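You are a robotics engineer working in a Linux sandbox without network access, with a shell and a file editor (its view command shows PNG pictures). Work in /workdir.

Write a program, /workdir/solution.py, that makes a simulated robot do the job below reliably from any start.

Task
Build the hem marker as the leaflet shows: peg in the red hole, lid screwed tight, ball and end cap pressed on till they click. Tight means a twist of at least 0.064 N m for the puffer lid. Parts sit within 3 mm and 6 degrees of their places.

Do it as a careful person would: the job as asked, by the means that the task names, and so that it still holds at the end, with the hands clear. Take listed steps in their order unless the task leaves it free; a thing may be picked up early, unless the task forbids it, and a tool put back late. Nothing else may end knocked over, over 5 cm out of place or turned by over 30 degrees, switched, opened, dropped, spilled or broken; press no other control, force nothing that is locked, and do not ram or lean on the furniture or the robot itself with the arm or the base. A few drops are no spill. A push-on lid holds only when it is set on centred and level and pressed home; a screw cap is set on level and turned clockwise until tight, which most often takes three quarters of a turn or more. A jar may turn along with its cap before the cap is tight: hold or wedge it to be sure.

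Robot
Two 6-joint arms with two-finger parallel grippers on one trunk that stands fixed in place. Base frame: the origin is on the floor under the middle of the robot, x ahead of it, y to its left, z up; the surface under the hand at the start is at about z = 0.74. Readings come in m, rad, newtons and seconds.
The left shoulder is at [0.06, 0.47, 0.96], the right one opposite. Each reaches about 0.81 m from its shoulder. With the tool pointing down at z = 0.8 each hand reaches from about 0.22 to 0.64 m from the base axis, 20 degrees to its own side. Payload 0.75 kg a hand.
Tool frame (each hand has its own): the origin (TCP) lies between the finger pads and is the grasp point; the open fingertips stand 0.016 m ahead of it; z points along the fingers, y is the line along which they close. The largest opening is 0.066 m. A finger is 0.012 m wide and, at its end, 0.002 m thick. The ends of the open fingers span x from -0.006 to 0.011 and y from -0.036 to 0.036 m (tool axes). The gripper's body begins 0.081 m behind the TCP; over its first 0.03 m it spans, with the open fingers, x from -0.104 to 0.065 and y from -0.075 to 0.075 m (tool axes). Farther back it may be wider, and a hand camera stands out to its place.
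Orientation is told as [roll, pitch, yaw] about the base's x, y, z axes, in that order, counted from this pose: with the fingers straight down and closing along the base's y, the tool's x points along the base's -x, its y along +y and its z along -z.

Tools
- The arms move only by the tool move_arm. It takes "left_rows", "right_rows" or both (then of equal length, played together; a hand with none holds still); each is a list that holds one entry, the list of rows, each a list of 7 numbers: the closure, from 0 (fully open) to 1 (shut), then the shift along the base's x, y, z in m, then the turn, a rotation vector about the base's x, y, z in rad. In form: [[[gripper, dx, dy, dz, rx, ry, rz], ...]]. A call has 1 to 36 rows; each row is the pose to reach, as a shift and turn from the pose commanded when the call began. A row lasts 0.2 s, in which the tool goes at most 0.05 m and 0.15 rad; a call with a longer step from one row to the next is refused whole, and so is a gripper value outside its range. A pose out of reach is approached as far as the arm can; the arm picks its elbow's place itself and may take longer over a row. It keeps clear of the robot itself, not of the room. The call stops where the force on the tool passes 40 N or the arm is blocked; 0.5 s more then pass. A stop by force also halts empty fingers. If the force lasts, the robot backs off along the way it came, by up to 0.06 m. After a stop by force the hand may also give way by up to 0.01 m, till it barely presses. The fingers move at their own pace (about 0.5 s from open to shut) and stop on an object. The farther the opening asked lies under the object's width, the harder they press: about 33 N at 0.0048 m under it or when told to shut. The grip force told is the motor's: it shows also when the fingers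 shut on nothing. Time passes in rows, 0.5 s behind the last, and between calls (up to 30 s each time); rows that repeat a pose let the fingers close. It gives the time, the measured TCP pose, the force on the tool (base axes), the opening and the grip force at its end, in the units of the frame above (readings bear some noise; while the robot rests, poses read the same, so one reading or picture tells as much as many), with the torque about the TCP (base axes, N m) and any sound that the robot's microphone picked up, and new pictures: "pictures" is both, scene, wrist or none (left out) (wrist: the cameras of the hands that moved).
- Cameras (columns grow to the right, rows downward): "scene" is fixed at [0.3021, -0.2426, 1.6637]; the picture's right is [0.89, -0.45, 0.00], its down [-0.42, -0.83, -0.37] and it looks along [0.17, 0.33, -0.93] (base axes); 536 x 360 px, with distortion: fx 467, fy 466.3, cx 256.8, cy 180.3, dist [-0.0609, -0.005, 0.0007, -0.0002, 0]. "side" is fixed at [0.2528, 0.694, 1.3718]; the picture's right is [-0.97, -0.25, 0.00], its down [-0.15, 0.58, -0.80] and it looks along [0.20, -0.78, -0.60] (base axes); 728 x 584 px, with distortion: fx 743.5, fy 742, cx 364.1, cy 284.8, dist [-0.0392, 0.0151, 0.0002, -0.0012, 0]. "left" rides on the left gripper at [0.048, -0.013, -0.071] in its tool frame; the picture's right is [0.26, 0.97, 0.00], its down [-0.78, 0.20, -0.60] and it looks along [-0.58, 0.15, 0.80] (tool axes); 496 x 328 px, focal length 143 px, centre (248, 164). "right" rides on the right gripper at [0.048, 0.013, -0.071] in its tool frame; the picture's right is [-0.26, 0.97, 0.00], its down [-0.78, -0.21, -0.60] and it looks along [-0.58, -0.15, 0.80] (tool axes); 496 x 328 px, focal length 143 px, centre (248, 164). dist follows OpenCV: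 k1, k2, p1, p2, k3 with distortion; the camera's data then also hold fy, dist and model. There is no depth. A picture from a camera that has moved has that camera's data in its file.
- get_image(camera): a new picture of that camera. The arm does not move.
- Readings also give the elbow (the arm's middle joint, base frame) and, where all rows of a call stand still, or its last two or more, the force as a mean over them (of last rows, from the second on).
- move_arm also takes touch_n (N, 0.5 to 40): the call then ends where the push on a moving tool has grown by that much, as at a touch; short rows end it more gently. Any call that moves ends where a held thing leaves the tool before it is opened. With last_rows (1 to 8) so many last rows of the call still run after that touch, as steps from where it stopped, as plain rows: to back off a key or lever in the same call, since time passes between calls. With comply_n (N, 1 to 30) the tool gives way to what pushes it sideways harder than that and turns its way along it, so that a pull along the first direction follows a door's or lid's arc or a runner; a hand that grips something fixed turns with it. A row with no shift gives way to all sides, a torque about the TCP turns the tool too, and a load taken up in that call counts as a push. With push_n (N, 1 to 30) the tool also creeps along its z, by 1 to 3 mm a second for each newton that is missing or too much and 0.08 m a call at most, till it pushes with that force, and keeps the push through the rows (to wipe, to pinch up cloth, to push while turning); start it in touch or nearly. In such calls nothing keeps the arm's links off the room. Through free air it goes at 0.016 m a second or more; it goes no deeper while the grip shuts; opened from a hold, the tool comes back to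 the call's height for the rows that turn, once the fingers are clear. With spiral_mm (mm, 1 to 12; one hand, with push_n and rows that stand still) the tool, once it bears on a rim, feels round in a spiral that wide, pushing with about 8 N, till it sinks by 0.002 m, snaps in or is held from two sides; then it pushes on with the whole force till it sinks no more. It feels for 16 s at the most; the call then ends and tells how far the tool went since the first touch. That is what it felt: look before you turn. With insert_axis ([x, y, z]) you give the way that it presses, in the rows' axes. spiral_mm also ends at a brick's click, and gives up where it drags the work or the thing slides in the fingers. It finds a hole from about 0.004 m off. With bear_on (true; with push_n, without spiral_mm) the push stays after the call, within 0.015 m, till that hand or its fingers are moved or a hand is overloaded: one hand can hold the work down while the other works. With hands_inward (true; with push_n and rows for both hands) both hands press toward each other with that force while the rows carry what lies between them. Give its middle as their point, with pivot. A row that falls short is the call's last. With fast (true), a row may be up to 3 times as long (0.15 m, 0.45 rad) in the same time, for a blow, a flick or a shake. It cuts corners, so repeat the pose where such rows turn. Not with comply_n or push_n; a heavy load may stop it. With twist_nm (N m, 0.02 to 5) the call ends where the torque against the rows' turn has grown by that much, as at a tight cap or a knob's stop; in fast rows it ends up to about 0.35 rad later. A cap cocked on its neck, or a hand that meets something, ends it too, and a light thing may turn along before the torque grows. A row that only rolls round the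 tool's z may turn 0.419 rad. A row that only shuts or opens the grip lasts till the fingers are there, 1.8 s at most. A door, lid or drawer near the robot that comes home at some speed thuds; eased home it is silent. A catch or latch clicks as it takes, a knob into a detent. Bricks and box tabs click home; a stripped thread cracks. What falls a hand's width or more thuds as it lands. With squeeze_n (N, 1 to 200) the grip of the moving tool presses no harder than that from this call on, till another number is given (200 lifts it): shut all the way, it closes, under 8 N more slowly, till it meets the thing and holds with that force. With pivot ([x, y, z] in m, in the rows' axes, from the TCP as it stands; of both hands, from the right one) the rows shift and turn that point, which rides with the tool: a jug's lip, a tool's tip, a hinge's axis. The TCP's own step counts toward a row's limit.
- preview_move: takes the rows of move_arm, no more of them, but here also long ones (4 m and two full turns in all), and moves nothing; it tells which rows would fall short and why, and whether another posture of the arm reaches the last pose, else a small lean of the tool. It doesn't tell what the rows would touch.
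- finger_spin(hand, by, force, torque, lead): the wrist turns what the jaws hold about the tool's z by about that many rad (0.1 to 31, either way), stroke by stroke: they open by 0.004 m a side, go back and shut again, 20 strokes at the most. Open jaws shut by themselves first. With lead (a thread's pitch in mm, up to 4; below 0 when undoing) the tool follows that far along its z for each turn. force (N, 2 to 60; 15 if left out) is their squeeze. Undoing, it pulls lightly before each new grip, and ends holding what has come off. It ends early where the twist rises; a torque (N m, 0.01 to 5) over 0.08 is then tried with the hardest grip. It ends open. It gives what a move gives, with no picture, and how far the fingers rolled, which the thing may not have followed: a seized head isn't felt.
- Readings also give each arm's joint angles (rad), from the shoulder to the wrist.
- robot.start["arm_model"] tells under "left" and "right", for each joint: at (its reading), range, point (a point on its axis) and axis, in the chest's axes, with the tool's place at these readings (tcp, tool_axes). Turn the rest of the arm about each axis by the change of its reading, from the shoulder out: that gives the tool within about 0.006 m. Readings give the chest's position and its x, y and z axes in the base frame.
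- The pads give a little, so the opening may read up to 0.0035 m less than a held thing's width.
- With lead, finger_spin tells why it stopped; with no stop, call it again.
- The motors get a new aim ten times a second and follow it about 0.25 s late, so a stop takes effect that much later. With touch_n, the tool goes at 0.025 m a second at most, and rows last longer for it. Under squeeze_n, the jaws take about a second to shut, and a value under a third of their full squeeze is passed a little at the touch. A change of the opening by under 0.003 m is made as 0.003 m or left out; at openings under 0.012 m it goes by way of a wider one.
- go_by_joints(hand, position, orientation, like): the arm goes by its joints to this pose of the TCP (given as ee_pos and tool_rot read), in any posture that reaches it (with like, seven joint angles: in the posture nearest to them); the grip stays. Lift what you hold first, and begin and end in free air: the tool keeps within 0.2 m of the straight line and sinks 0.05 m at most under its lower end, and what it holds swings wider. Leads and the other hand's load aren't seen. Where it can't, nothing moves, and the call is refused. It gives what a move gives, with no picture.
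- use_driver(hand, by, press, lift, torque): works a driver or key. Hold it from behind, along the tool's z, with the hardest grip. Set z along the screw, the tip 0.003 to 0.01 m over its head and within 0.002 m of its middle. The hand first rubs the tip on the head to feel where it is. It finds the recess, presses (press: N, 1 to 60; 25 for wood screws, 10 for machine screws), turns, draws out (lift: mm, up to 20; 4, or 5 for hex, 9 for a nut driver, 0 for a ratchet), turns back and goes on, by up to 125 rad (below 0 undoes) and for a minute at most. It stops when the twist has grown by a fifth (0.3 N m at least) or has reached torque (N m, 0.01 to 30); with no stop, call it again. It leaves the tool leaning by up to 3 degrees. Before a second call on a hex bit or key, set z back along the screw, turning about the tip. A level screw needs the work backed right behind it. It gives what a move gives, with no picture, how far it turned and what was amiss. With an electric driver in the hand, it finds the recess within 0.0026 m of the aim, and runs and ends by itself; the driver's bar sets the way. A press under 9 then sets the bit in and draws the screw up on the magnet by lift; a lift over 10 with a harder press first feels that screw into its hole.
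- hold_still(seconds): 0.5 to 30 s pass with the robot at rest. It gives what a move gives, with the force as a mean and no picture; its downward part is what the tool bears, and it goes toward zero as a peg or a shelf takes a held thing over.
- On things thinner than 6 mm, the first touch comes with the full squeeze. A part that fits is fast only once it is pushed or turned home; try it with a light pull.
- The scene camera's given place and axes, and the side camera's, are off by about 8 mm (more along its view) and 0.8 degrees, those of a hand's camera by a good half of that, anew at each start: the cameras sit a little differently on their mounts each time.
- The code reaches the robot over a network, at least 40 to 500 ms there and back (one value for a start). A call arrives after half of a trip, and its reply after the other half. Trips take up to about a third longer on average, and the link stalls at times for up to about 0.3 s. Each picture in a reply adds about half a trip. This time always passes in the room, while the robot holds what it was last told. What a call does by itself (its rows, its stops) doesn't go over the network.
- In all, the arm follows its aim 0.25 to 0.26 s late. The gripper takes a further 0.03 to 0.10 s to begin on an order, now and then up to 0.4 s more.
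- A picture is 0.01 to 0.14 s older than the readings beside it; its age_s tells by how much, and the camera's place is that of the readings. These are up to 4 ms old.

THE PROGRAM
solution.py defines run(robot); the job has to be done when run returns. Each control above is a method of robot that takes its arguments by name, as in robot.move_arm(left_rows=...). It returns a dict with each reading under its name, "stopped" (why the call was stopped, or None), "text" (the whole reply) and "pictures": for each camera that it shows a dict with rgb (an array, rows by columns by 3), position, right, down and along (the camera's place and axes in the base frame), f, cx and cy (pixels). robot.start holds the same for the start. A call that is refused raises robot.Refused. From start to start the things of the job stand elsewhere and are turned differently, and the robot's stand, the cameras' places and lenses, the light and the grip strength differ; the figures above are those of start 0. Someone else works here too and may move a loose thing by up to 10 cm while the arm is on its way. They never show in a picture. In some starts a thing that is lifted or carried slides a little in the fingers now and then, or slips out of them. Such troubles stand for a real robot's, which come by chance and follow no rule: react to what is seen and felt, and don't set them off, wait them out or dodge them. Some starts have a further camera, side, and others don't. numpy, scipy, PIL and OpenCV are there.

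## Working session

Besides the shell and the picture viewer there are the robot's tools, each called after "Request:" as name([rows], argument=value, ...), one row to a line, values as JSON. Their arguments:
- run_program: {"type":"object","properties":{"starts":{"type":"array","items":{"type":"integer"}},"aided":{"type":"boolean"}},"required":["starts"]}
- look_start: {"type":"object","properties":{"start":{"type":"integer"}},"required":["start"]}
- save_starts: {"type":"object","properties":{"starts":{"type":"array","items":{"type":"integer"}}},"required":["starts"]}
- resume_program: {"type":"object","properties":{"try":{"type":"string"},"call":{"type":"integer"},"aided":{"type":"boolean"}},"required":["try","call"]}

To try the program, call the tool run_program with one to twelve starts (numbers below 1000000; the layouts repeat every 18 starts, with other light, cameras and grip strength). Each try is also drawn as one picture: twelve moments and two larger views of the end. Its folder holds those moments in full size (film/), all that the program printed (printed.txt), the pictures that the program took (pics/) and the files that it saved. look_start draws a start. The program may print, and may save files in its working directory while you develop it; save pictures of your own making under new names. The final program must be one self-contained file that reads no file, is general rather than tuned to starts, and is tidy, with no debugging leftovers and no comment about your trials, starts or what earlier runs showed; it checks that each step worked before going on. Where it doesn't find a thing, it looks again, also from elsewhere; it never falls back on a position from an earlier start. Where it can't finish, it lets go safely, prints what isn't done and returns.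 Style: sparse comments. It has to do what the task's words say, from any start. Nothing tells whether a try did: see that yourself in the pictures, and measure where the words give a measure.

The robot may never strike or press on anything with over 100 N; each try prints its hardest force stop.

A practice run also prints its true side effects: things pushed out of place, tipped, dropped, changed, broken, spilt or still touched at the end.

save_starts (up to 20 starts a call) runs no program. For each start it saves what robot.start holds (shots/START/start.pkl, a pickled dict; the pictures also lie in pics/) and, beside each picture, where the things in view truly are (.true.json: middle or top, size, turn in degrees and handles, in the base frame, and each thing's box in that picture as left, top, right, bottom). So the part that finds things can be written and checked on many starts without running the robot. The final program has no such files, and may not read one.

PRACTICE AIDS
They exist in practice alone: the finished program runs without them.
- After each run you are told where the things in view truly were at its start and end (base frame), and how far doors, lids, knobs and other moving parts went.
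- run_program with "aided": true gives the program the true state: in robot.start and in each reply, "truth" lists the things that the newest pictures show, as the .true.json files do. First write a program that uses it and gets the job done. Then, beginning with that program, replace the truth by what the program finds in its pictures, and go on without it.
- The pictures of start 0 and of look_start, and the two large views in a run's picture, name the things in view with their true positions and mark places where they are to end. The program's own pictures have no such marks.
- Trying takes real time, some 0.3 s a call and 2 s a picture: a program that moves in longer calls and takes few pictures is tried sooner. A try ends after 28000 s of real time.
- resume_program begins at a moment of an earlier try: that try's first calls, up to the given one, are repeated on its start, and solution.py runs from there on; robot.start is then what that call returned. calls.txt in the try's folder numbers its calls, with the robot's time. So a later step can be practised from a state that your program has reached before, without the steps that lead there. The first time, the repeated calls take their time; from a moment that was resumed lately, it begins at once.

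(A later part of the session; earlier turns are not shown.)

```bash
cd /workdir && cat src/k_fitting.py
```

```text
# ---------------------------------------------------------------- fitting

class Fitting:
    """Puts a held part into its place while the other hand watches."""

    def __init__(self, shop, arm, mate, spin):
        self.shop, self.arm, self.mate, self.spin = shop, arm, mate, spin
        self.part, self.host, self.eyes = shop.parts[mate.name], shop.parts[mate.host], []
        self.site = self.host.world()

    def way(self):
        return (self.host.world() @ self.mate.home)[:3, :3] @ self.mate.way

    def tip(self):
        return apply(self.part.world(), self.mate.tip)

    def out(self):
        return (apply(self.host.world() @ self.mate.home, self.mate.tip) - self.tip()) @ self.way()

    def pose(self, out):
        return self.host.world() @ self.mate.pose(out) @ self.spin

    def tool(self, out):
        return self.pose(out) @ inv(self.part.T)

    def watch(self):
        foot = self.shop.parts['foot']
        foot.loosen(foot.sliding(0.3, 0.2))
        self.shop.check_hold(self.arm, *self.eyes)
        if not self.host.placed() or norm(gap(self.site, self.host.world()) * np.repeat([1, 0.08], 3)) > 0.02:
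            raise Trouble(f'the {self.host.name} is not where it was')

    def feed(self, out, radius, force, rows=32):
        """Brings the part to a depth on its line, its tip circling and pushing as told."""
        arm, hand, now, k = self.arm, self.arm.hand, self.out(), np.arange(1, rows + 1)
        if arm.adrift:
            self.shop.relax(arm)
        poses = [shifted(blend(hand.T, self.tool(now), onto), self.way() * (now - out) * along)
                 for onto, along in zip(ramp(k, 0, 4), ease(rows))]
        phase = 0.8 * k + self.shop.rng.uniform(0, 2 * np.pi)
        radii = radius * np.sin(np.pi * k / rows)[:, None]
        circling = radii * np.c_[np.cos(phase), np.sin(phase)] @ self.part.world()[:3, :2].T
        aims = arm.aims_along(hand.follow(poses) + circling @ arm.sway(self.tip()).T)
        lead = np.outer(ramp(np.r_[0, k], 2, 6), arm.lead(force * self.way(), self.tip()))
        self.shop.play(arm, aims + lead, free=False)

    def approach(self):
        shop, arm, depth, eye = self.shop, self.arm, self.mate.depth, self.shop.other(self.arm)
        shop.park(eye)
        shop.travel(arm, self.tool(depth + 0.02))
        self.watch()
        lookout = shop.choose_lookout(arm, self.mate, self.spin)
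        if lookout is not None:
            shop.travel(eye, lookout, FULL_WIDTH)
            self.eyes = [eye.side]
            self.watch()

    def enter(self):
        depth = self.mate.depth
        for _ in range(4):
            self.shop.glide(self.arm, self.tool(depth + 5 * MM))
            self.watch()
            for radius, force in ((1.6, 1.0), (2.6, 1.5), (3.6, 2.0)):
                self.feed(min(depth - 0.5 * MM, self.out()), radius * MM, force)
                if self.entered():
                    break
            self.watch()
            if self.entered():
                return
        self.back_out('does not go in')

    def sink(self):
        goal, stalls = self.mate.drop, 0
        while self.out() > goal + 1.5 * MM and stalls < 3:
            before = self.out()
            step = min(before - goal, 0.025 / (1 + stalls))
            self.feed(before - step, (0.6 + 0.5 * stalls) * MM, 1.0 + stalls, 20)
            self.watch()
            stalls += before - self.out() < max(0.3 * step, 1.5 * MM)

    def press(self):
        shop, arm = self.shop, self.arm
        shop.relax(arm)
        rest = arm.aim
        for force in range(6, 28, 3):
            if shop.lean(arm, rest + arm.lead(force * self.way(), self.tip()))['stopped'] or self.part.clicked:
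                break
        if not arm.adrift:
            shop.lean(arm, rest + arm.lead(3 * self.way(), self.tip()))
        shop.relax(arm)
        if not self.part.clicked:
            self.back_out('does not click')
        self.watch()

    def back_out(self, why):
        self.shop.glide(self.arm, shifted(self.arm.hand.T, self.way() * (self.out() - self.mate.depth - 0.02)), free=False)
        raise Trouble(f'the {self.part.name} {why}')

    def release(self):
        shop, arm, part, left = self.shop, self.arm, self.part, max(self.out(), 0)
        if arm.held:
            shop.relax(arm)
            shop.let_go(arm)
        part.attach(self.host)
        part.known, part.T = True, self.mate.pose(left) @ self.spin
        shop.parts['peg'].rocked |= part.rides_on(shop.parts['slider']) or part.name == 'cap'
        shop.withdraw(arm, arm.grasp.width + 9 * MM)
        if not self.inspect():
            raise Trouble(f'the {part.name} is not home')

    def inspect(self):
        """Sees whether the part that was let go has stayed, and tells whether it is home."""
        part, mate = self.part, self.mate
        left, rest = max(self.out(), 0), mate.drop * (part.name == 'lid')
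        part.T = mate.slump @ mate.pose((left + rest) / 2) @ self.spin
        span, axes = abs(left - rest) / 2 / MM, part.world()[:3, :3]
        pivot = apply(part.world(), EZ * mate.play[2] * MM)
        part.loosen(part.play((0.4, 0.4, 1.5 + min(span, 5)), mate.play[1], axes, pivot), afresh=True)
        if self.shop.verify(part, part.play((1, 1, 4 + span), 3, axes, part.centre()), self.arm.side, *self.eyes) < 0.35:
            part.attach(None)
            part.known, part.lying = False, None
            raise Trouble(f'the {part.name} did not stay in its place')
        if self.out() > rest + 2.5 * MM or mate.clicks and not part.clicked:
            return False
        part.seat, part.done = (mate.slump @ mate.pose(rest) @ self.spin, *mate.play), part.name != 'lid'
        part.twists = []
        part.rattle(0.3)
        return True

    def entered(self):
        astray = norm(gap(self.pose(self.out()), self.part.world())[:3])
        return self.out() < self.mate.depth - 2.5 * MM and astray < 8 * MM

    def carry_out(self):
        try:
            if not self.entered():
                self.approach()
                self.enter()
            self.sink()
            if self.mate.clicks and not self.part.clicked:
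                self.press()
        except Trouble:
            if not self.entered():
                raise
        self.release()


class Screwing:
    """Turns the lid on its thread, stroke by stroke, with a grip that slips once the lid is tight."""
    THREAD, STEP, TWIST = 4 * np.pi, 13 * DEG, 0.07

    def __init__(self, shop, mate):
        self.shop, self.mate, self.lid = shop, mate, shop.parts[mate.name]
        cost, self.arm, self.grasp, self.start, self.span = shop.choose_stroke(self.lid.kind.grasps)
        self.wide = self.grasp.width + 10 * MM
        shop.require(cost, 'turn the lid')

    def tool(self, angle):
        return self.lid.world() @ about(2, self.start - angle) @ self.grasp.T

    def angle(self):
        return self.span / 2 - gap(self.tool(self.span / 2) @ inv(self.grasp.T), self.arm.hand.T @ inv(self.grasp.T))[5]

    def out(self):
        return (self.lid.T - self.mate.home)[2, 3]

    def sweep(self, end, force=0.0, **options):
        if self.arm.adrift:
            self.shop.relax(self.arm)
        arm, begin = self.arm, self.angle()
        rows, astray = int(abs(end - begin) / 0.09) + 3, gap(self.tool(begin), arm.hand.T)
        poses = [nudge(self.tool(begin + (end - begin) * along), astray * (1 - along)) for along in ease(rows)]
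        lead = np.outer(ramp(np.arange(rows + 1), 0, 3), arm.lead(-force * EZ, self.lid.centre()))
        return self.shop.play(arm, arm.aims_along(arm.hand.follow(poses)) + lead, free=False, **options)

    def left(self):
        """The angle still to go by the strokes so far; below zero once the grip should slip."""
        return self.THREAD - sum(angle for angle, _ in self.lid.twists)

    def gripped(self):
        return abs(self.arm.width + MM - self.grasp.width) < 3 * MM

    def stroke(self):
        """Grips, turns and lets go. At the thread's end it goes by small steps and notes the twist after each."""
        shop, arm, lid = self.shop, self.arm, self.lid
        shop.look(arm.side)
        shop.glide(arm, self.tool(0), free=False)
        shop.grip(arm, 0, squeeze_n=13 if self.left() > -1 else 18)
        if not self.gripped():
            shop.withdraw(arm, self.wide)
            raise Trouble('the grip on the lid missed')
        goal = 0
        while goal < self.span and self.gripped() and not self.tight():
            begin, left = self.angle(), max(self.left(), 0)
            goal = min(goal + left + self.STEP, self.span)
            reply = self.sweep(goal, 1.0, twist_nm=2 * self.TWIST)
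            lid.twists.append((self.angle() - begin, np.inf if reply['stopped'] else reply[arm.side + '_wrist_torque'][2]))
            down = -EZ * self.mate.drop * min(self.angle() - begin, left) / self.THREAD
            lid.T, lid.seat = shifted(lid.T, down), (shifted(lid.seat[0], down), *lid.seat[1:])
        shop.grip(arm, self.wide, squeeze_n=200)

    def tight(self):
        """Whether the lid is down, and has twice needed a twist beyond that of running on or has long ceased to follow."""
        if self.left() > 0 or self.out() > 1.5 * MM:
            return False
        angles, twists = np.array(self.lid.twists).T
        home = np.cumsum(angles) > self.THREAD
        running = np.median(twists[~home & np.isfinite(twists)].tolist() or [np.inf])
        return (twists[home] >= running + self.TWIST).sum() >= 2 or self.left() < -self.THREAD / 2

    def carry_out(self):
        """Makes two strokes; after more, the peg may have crept out too far."""
        shop, arm = self.shop, self.arm
        shop.park(shop.other(arm))
        shop.travel(arm, self.tool(0) @ at(0, 0, -40), self.wide)
        shop.look(arm.side)
        shop.glide(arm, self.tool(0), free=False)
        shop.parts['peg'].rocked = True
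        self.stroke()
        if not self.tight():
            self.sweep(0)
            self.stroke()
        shop.withdraw(arm, self.wide)
        self.lid.done = self.tight()
        if not self.lid.done and self.left() < -self.THREAD / 2:
            raise Trouble('the lid does not get tight')


def run(robot):
    shop = Fitter(robot)
    try:
        shop.build()
    except (Trouble, robot.Refused) as trouble:
        print(trouble)
    finally:
        shop.finish()
```

```bash
cd /workdir && cat dev/ed.py dev/rp.py dev/t9.py dev/x_drop.py dev/x_dev.py dev/x_try.py dev/build.py dev/lg.sh; grep -n "kind.grasps" src/*.py
```

```text
def sub(p,a,b,n=1):
    p='/workdir/'+p; s=open(p).read(); assert a in s,(p,a); open(p,'w').write(s.replace(a,b) if n==0 else s.replace(a,b,n))
def cut(p,a,b,new):
    p='/workdir/'+p; s=open(p).read(); i=s.index(a); j=s.index(b,i) if b else len(s); open(p,'w').write(s[:i]+new+s[j:])
"""offline replay of a logged run with the present code"""
import sys,os,glob,pickle,types,time,numpy as np,cv2
sys.path.insert(0,'/workdir/dev')
from lib import read_log
from sheet import sheet
import truth as TR
os.makedirs('/tmp/rp%d'%os.getpid(),exist_ok=True); os.chdir('/tmp/rp%d'%os.getpid())
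M=types.ModuleType('<run_path>'); sys.modules['<run_path>']=M
for f in sorted(glob.glob('/workdir/src/*.py'))+['/workdir/dev/x_rec.py','/workdir/dev/x_dev.py']: exec(compile(open(f).read(),f,'exec'),M.__dict__)
_k=M.make_kinds(); import copy; M.make_kinds=lambda:{n:copy.copy(k) for n,k in _k.items()}; M.MOST=99; M._LOG[0]=sys.stdout
globals().update({k:v for k,v in M.__dict__.items() if not k.startswith('__')})
class End(Exception): pass
class Tape:
    class Refused(Exception): pass
    def __init__(s,run,n=0):
        s.dir,s.log=read_log(run); s.truth={}; s.files={}; s.w=None
        todo={c:sorted(glob.glob(f'{s.dir}/pics/*_{c}.png'),key=lambda f:int(os.path.basename(f).split('_')[0])) for c in('scene','side','left','right')}
        for k,m,kw,o in s.log:
            for c in o['pictures']: s.files[k,c]=todo[c].pop(0) if todo[c] else None
        s.k=0; s.start=s.next()
        while s.k<len(s.log) and s.log[s.k][0]<=n: s.next(False)
    def next(s,pics=True):
        if s.k>=len(s.log): raise End
        n,m,kw,o=s.log[s.k]; s.k+=1; s.n=n; s.clock=o.get('clock',s.__dict__.get('clock'))
        for t in o.get('truth') or []: s.truth[t['name']]=t
        s.last={**o,'pictures':{c:{**p,'rgb':cv2.imread(s.files[n,c])[...,::-1]} for c,p in o['pictures'].items() if pics}}
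        if 'left_ee_pos' in o and m!='get_image': s.moved=s.last
        return s.last
    def peek(s):
        if s.k>=len(s.log): raise End
        return s.log[s.k]
    def move_arm(s,**kw): return s.moved if s.peek()[1]=='get_image' else s.next()
    go_by_joints=hold_still=move_arm
    def get_image(s,camera):
        while s.peek()[1]!='get_image' or s.peek()[2]['camera']!=camera:
            m=s.peek()[1]; r=s.next(False)
            if m!='get_image':
                for a in s.w.arms: a.note(r,False,True)
        return s.next()
def shop(run,n=0,cls=None):
    r=Tape(run,n); cls=cls or M.dev(M.Fitter)
    w=M.load_state(f'{r.dir}/state_{n}.pkl',cls,r) if n else cls(r)
    r.w=w; return w
def crop(w,view,node,r=60,z=3,label='',point=None,g=0.7):
    u=view.project(node.centre() if point is None else point); im=TR.overlay(M.__dict__,view,w.outlines,(u[0]-r,u[1]-r,u[0]+r,u[1]+r),s=z,g=g)
    cv2.putText(im,label,(3,14),0,0.5,(255,255,0)); return im
from rp import *
np.set_printoptions(precision=2)
w=shop('029_start92',50); rule=w.parts['rule']
def show(t): print(t,'known',rule.known,'c',rule.centre()*1e3,'z',rule.world()[:3,2],'y',rule.world()[:3,1],'seen %.2f/%d'%w.seen(rule) if w.outlines else '', 'sd',np.sqrt(np.diag(w.belief.cover)[rule.slot])*[1e3,1e3,1e3,57,57,57])
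of=w.find
def find(p):
    r=of(p); show('find '+p.name); return r
w.find=find
ot=w.trials
def trials(p,poses):
    r=ot(p,poses); print('  trials',len(poses),[('%.2f'%s,(apply(T,p.kind.bulk.centre)*1e3).round(),T[:3,2].round(1)) for s,T in r]); return r
w.trials=trials
orf=w.refit
def refit(): orf(); show('refit')
w.refit=refit
w.setbacks=1
w.overview(); show('overview'); print(w.robot.truth['marker rule'])
w.scrutinise(rule); show('close')
MOST=9; RESUME=None
def dropper(base):
  class Drop(base):
    def follow(s,arm,path,**o):
        if 'todo' not in vars(s):
            s.luck=np.random.default_rng(int(s.lenses['scene']['rgb'].sum()))
            s.todo=[m.name for m,p in zip(MATES,(.3,.4,.4,.45,.5,.55,.6,.7)) if s.luck.random()<p]; log('TODO',s.todo)
        if arm.held and arm.held.name in s.todo and len(path)>8 and o.get('free',True) and s.luck.random()<0.35:
            part=arm.held; s.todo.remove(part.name); k=s.luck.integers(2,len(path)-1)
            super().follow(arm,path[:k],**o); log(s.robot.n,'DROP',part.name,'from',part.centre()*1e3,'up',part.world()[2,:3])
            c=max(1-(arm.width+0.008)/0.066,0)
            s.note(s.robot.move_arm(**{arm.side+'_rows':[[[c,0,0,0,0,0,0]]*5+[[1,0,0,0,0,0,0]]*4]}),arm,False)
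            if arm.width<arm.grasp.width/2: arm.adrift=True; s.lose(arm)
            path=path[k:]
        return super().follow(arm,path,**o)
  return Drop
def run(robot):
    r=Recorder(robot); t0=time.time()
    if RESUME: w=load_state(RESUME,dropper(dev(Fitter)),r); r.n=int(RESUME.split('_')[-1][:-4]); w.survey=lambda:None; w.bad=[]
    else: w=dropper(dev(Fitter))(r)
    try: w.build(); w.finish()
    except RuntimeError as e: print(e)
    except Exception:
        log(traceback.format_exc()); print(traceback.format_exc().splitlines()[-1])
    log('END calls',r.n,'cpu %.0f'%time.process_time(),[m.name for m in MATES if not w.parts[m.name].done])
import os, sys, types, io, traceback
if __name__ not in sys.modules or sys.modules[__name__].__dict__ is not globals():
    _m=types.ModuleType(__name__); _m.__dict__.update(globals()); sys.modules[__name__]=_m
NM={'foot':'marker foot','rule':'marker rule','peg':'height peg','slider':'marker slider','puffer':'chalk puffer','cartridge':'chalk cartridge','lid':'puffer lid','ball':'puffer ball','cap':'end cap','leaflet':'hem marker leaflet','rest':'rule rest'}
np.set_printoptions(suppress=True, precision=1, linewidth=200)
_LOG=[None]
def log(*a):
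    if _LOG[0] is None: _LOG[0]=open('dev.txt','w')
    print(*a,file=_LOG[0],flush=True)
def save_state(w,tag):
    class P(pickle.Pickler):
        def persistent_id(s,o):
            if isinstance(o,Kind): return ('kind',next(n for n,p in w.parts.items() if p.kind is o))
            if isinstance(o,type) and o.__module__==__name__: return ('cls',o.__name__)
    state={k:v for k,v in vars(w).items() if k not in('robot','views','outlines','survey')}
    with open(f'state_{w.robot.n}.pkl','wb') as f: P(f).dump(state)
    log('STATE',w.robot.n,tag)
def load_state(path,cls,robot):
    kinds=make_kinds()
    class U(pickle.Unpickler):
        def persistent_load(s,k): return kinds[k[1]] if k[0]=='kind' else globals()[k[1]]
    w=cls.__new__(cls); w.rng=np.random.default_rng(0); vars(w).update(U(open(path,'rb')).load()); w.robot=robot; w.views=[]; w.outlines=[]
    return w
def overlay(view,outlines,s=2,g=0.7):
    im=cv2.resize(view.rgb.clip(0,255),None,fx=s,fy=s,interpolation=cv2.INTER_CUBIC).clip(0,255); im=(255*(im/255.)**g).astype(np.uint8)
    for o in outlines:
        if o.view is view:
            o.place(o.body.world()); uv=np.round(o.uv*s+(s-1)/2).astype(int); hit=(np.abs(o.misses()[0])<0.9)&(o.trust>0.25*o.weight)
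            im[uv[:,1].clip(0,len(im)-1),uv[:,0].clip(0,im.shape[1]-1)]=np.where(hit[:,None],(0,255,255),(255,0,255))
    return im[...,::-1]
def dev(base):
  class Dev(base):
    def look(s,*names):
        super().look(*names)
        for n,v in zip(names,s.views): cv2.imwrite(f'look_{s.robot.n:03d}_{n}.png',overlay(v,s.outlines))
        log(s.robot.n,'look',*[n[0] for n in names],' '.join('%s %.2f/%d'%(n[:3],*s.seen(p)) for n,p in s.parts.items() if s.seen(p)[1]>15),*['MISSING '+p.name for p in s.loose() if not p.known])
    def note(s,reply,*a,**k):
        t=reply['text']; arm=a[0]
        if not reply['stopped'] and (len(a)<2 or a[1]):
            q=arm.kinematics.read(reply,arm.side); d=norm(arm.kinematics.jacobian(q)[:3]@(arm.aim-q-arm.band(q).mean(0)))
            if d>0.014: log(s.robot.n,'DRIFT %.0f'%(d*1e3))
        if reply['stopped'] or any(x in t for x in('click','thud','crack','sound','hear')): log(s.robot.n,'REPLY',(reply['stopped'] or '').split(';')[0].split('): ')[-1][:45],[l for l in t.split('\n') if any(x in l for x in('click','thud','crack','sound','hear'))])
        return super().note(reply,*a,**k)
    def pick(s,arm,part,T,g):
        log(s.robot.n,'PICK',part.name,arm.side,'z',(T@g.T)[:3,2].round(1),'at',T[:3,3]*1e3,'t %.0f cpu %.0f'%(s.robot.clock,time.process_time())); super().pick(arm,part,T,g)
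        log(s.robot.n,'held',gap(g.T,inv(part.T))*np.r_[[1e3]*3,[1/DEG]*3],'width %.1f'%(arm.width*1e3))
    def put(s,arm,T):
        log(s.robot.n,'PUT',arm.held.name,*(['back'] if T is None else [T[:3,3]*1e3,'up',T[2,:3]])); super().put(arm,T)
    def drag(s,arm,g,T):
        f=lambda T:'%d,%d,%d'%(T[0,3]*1e3,T[1,3]*1e3,heading(T[:,0])/DEG)
        log(s.robot.n,'DRAG',arm.side,f(s.parts['foot'].world()),'->',f(T)); super().drag(arm,g,T); log('   got',f(s.parts['foot'].world()))
    def advance(s,mate):
        save_state(s,mate.name)
        try: return super().advance(mate)
        except Trouble as t:
            log(s.robot.n,'TROUBLE',t,tr(s,mate.name)); s.__dict__.setdefault('bad',[]).append(mate.name)
            if s.bad.count(mate.name)>=MOST: raise RuntimeError('too many troubles: '+str(t))
            raise
    def improve(s,part,search):
        q,T=s.match(part),part.world(); r=super().improve(part,search)
        if s.match(part)>q+0.05: log(s.robot.n,'IMPROVED',part.name,'%.2f->%.2f'%(q,s.match(part)),gap(T,part.world())*np.r_[[1e3]*3,[1/DEG]*3])
        return r
    def scrutinise(s,part):
        T=part.world(); super().scrutinise(part); log(s.robot.n,'CLOSEUP',part.name,'m%.2f/%d'%(s.match(part),s.seen(part)[1]),gap(T,part.world())*np.r_[[1e3]*3,[1/DEG]*3],tr(s,part.name))
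    def push_peg(s):
        n=s.robot.n; super().push_peg(); f=Fitting(s,s.arms[0],PEG,np.eye(4)); log(n,'POKE out %.1f'%(f.out()*1e3),s.parts['peg'].done,tr(s,'peg','rule'))
    def lean(s,arm,aim):
        r=super().lean(arm,aim); log(s.robot.n,'   lean',arm.side[0],'F',np.round(r[arm.side+'_wrist_force']),tr(s,*([arm.held.name] if arm.held else ['peg']))); return r
    def anchor(s,arm,aim):
        q=arm.hand.T; super().anchor(arm,aim); log(s.robot.n,'anchor',offset(q,arm.hand.T)[:3]*1e3,s.robot.last['stopped'])
  return Dev

class Fitting(Fitting):
    def tell(s,what):
        T,home=s.part.world(),s.host.world()@s.mate.home; miss=s.tip()-apply(home,s.mate.tip); side=home[:3,:3].T@(miss+s.way()*s.out())
        slant=rotvec(swing(home[:3,2],T[:3,2])) if s.part.kind.round else offset(home,T)[3:]
        log(s.shop.robot.n,'  ',s.mate.name,what,'side',side[:2]*1e3,'past %.1f'%((s.mate.depth-s.out())*1e3),'out %.1f'%(s.out()*1e3),'slant',slant/DEG)
    def watch(s): super().watch(); s.tell('seen')
    def feed(s,out,radius,force,*a,**k):
        super().feed(out,radius,force,*a,**k); s.tell('feed(%.1f r%.1f f%.1f) F%s'%(out*1e3,radius*1e3,force,np.round(s.shop.robot.last[s.arm.side+'_wrist_force'])))
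    def release(s):
        try: super().release()
        finally: s.tell('FREE q%.2f %s'%(s.shop.seen(s.part)[0],tr(s.shop,s.mate.name,s.mate.host)))
    def carry_out(s):
        log(s.shop.robot.n,'FIT',s.mate.name,s.arm.side,'tool z',s.tool(0)[:3,2]); super().carry_out()
def tr(w,*names):
    T=w.robot.truth; return ' | '.join('%s %s y%d t%s'%(n[:3],(np.array(T[NM[n]]['centre'])*1e3).astype(int),T[NM[n]]['yaw'],T[NM[n]].get('tilt')) for n in names if NM[n] in T)
class Screwing(Screwing):
    def sweep(s,end,force=0.0,**k):
        r=super().sweep(end,force,**k)
        if force: log(s.shop.robot.n,'   stroke left %d'%(s.left()/DEG),'%d/%d'%(s.angle()/DEG,s.span/DEG),'out %.1f'%(s.out()*1e3),'tq %d'%(r[s.arm.side+'_wrist_torque'][2]*1e3),'w%.1f'%(s.arm.width*1e3),tr(s.shop,'lid','foot'))
        return r
    def carry_out(s):
        log('SCREW',s.arm.side,s.tool(0)[:3,2]); return super().carry_out()
MOST=8; RESUME=None
def run(robot):
    r=Recorder(robot); t0=time.time()
    if RESUME: w=load_state(RESUME,dev(Fitter),r); r.n=int(RESUME.split('_')[-1][:-4]); w.survey=lambda:None; w.bad=[]
    else: w=dev(Fitter)(r)
    try: w.build(); w.finish()
    except RuntimeError as e: print(e)
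    except Exception:
        log(traceback.format_exc()); print(traceback.format_exc().splitlines()[-1])
    log('END calls',r.n,'cpu %.0f'%time.process_time(),[m.name for m in MATES if not w.parts[m.name].done])
import glob,sys,os
mods=sys.argv[1] if len(sys.argv)>1 else None
src=''.join(open(f).read() for f in sorted(glob.glob('/workdir/src/*.py')) if not mods or mods=='all' or os.path.basename(f)[0] in mods)
for extra in sys.argv[2:]: src+='\n\n'+open(extra).read()
open('/workdir/solution.py','w').write(src); print(src.count('\n'),'lines')
#!/bin/bash
# lg.sh RUN [grep -v pattern]
cat /workdir/runs/$1/dev.txt | sed -E 's/([0-9])\.( |\])/\1\2/g; s/  +/ /g; s/\[ /[/g; s/ \]/]/g; s/-0([] ])/0\1/g' | grep -v -E "${2:-^STATE}" | cut -c1-${3:-200}
src/h_workshop.py:130:        found = [Body(part.kind.shape, part, fitted=bool(part.kind.grasps)) for part in self.parts.values() if part.placed()]
src/i_choices.py:113:            count = max(12000 // (len(kind.alike(rest)) * len(kind.grasps)), 14) * min(1 + self.setbacks, 3)
src/i_choices.py:127:        handle = {arm: np.vstack([self.pick_costs(arm, part, poses, part.kind.grasps).min(1) for poses in groups])
src/i_choices.py:135:        return {arm: self.fit_costs(arm, mate, self.parts[mate.name].kind.grasps)[0].min(0) for arm in self.arms}
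src/i_choices.py:141:        picks, fits = {arm: self.pick_costs(arm, part, poses, part.kind.grasps) for arm in self.arms}, self.finishing(mate)
src/i_choices.py:147:        return total.min(), arm, poses[k], part.kind.grasps[g]
src/i_choices.py:165:                grasps = [g for g in part.kind.grasps
src/i_choices.py:173:                total += min(self.choose_stroke(part.kind.grasps[::2])[0], 25)
src/i_choices.py:184:        grasps = [g for g in foot.kind.grasps if g.T[2, 2] < -0.45 and all(
src/j_skills.py:193:        cost, arm, spin, grasp = self.choose_touch(mate, part.kind.grasps)
src/k_fitting.py:156:        cost, self.arm, self.grasp, self.start, self.span = shop.choose_stroke(self.lid.kind.grasps)
```

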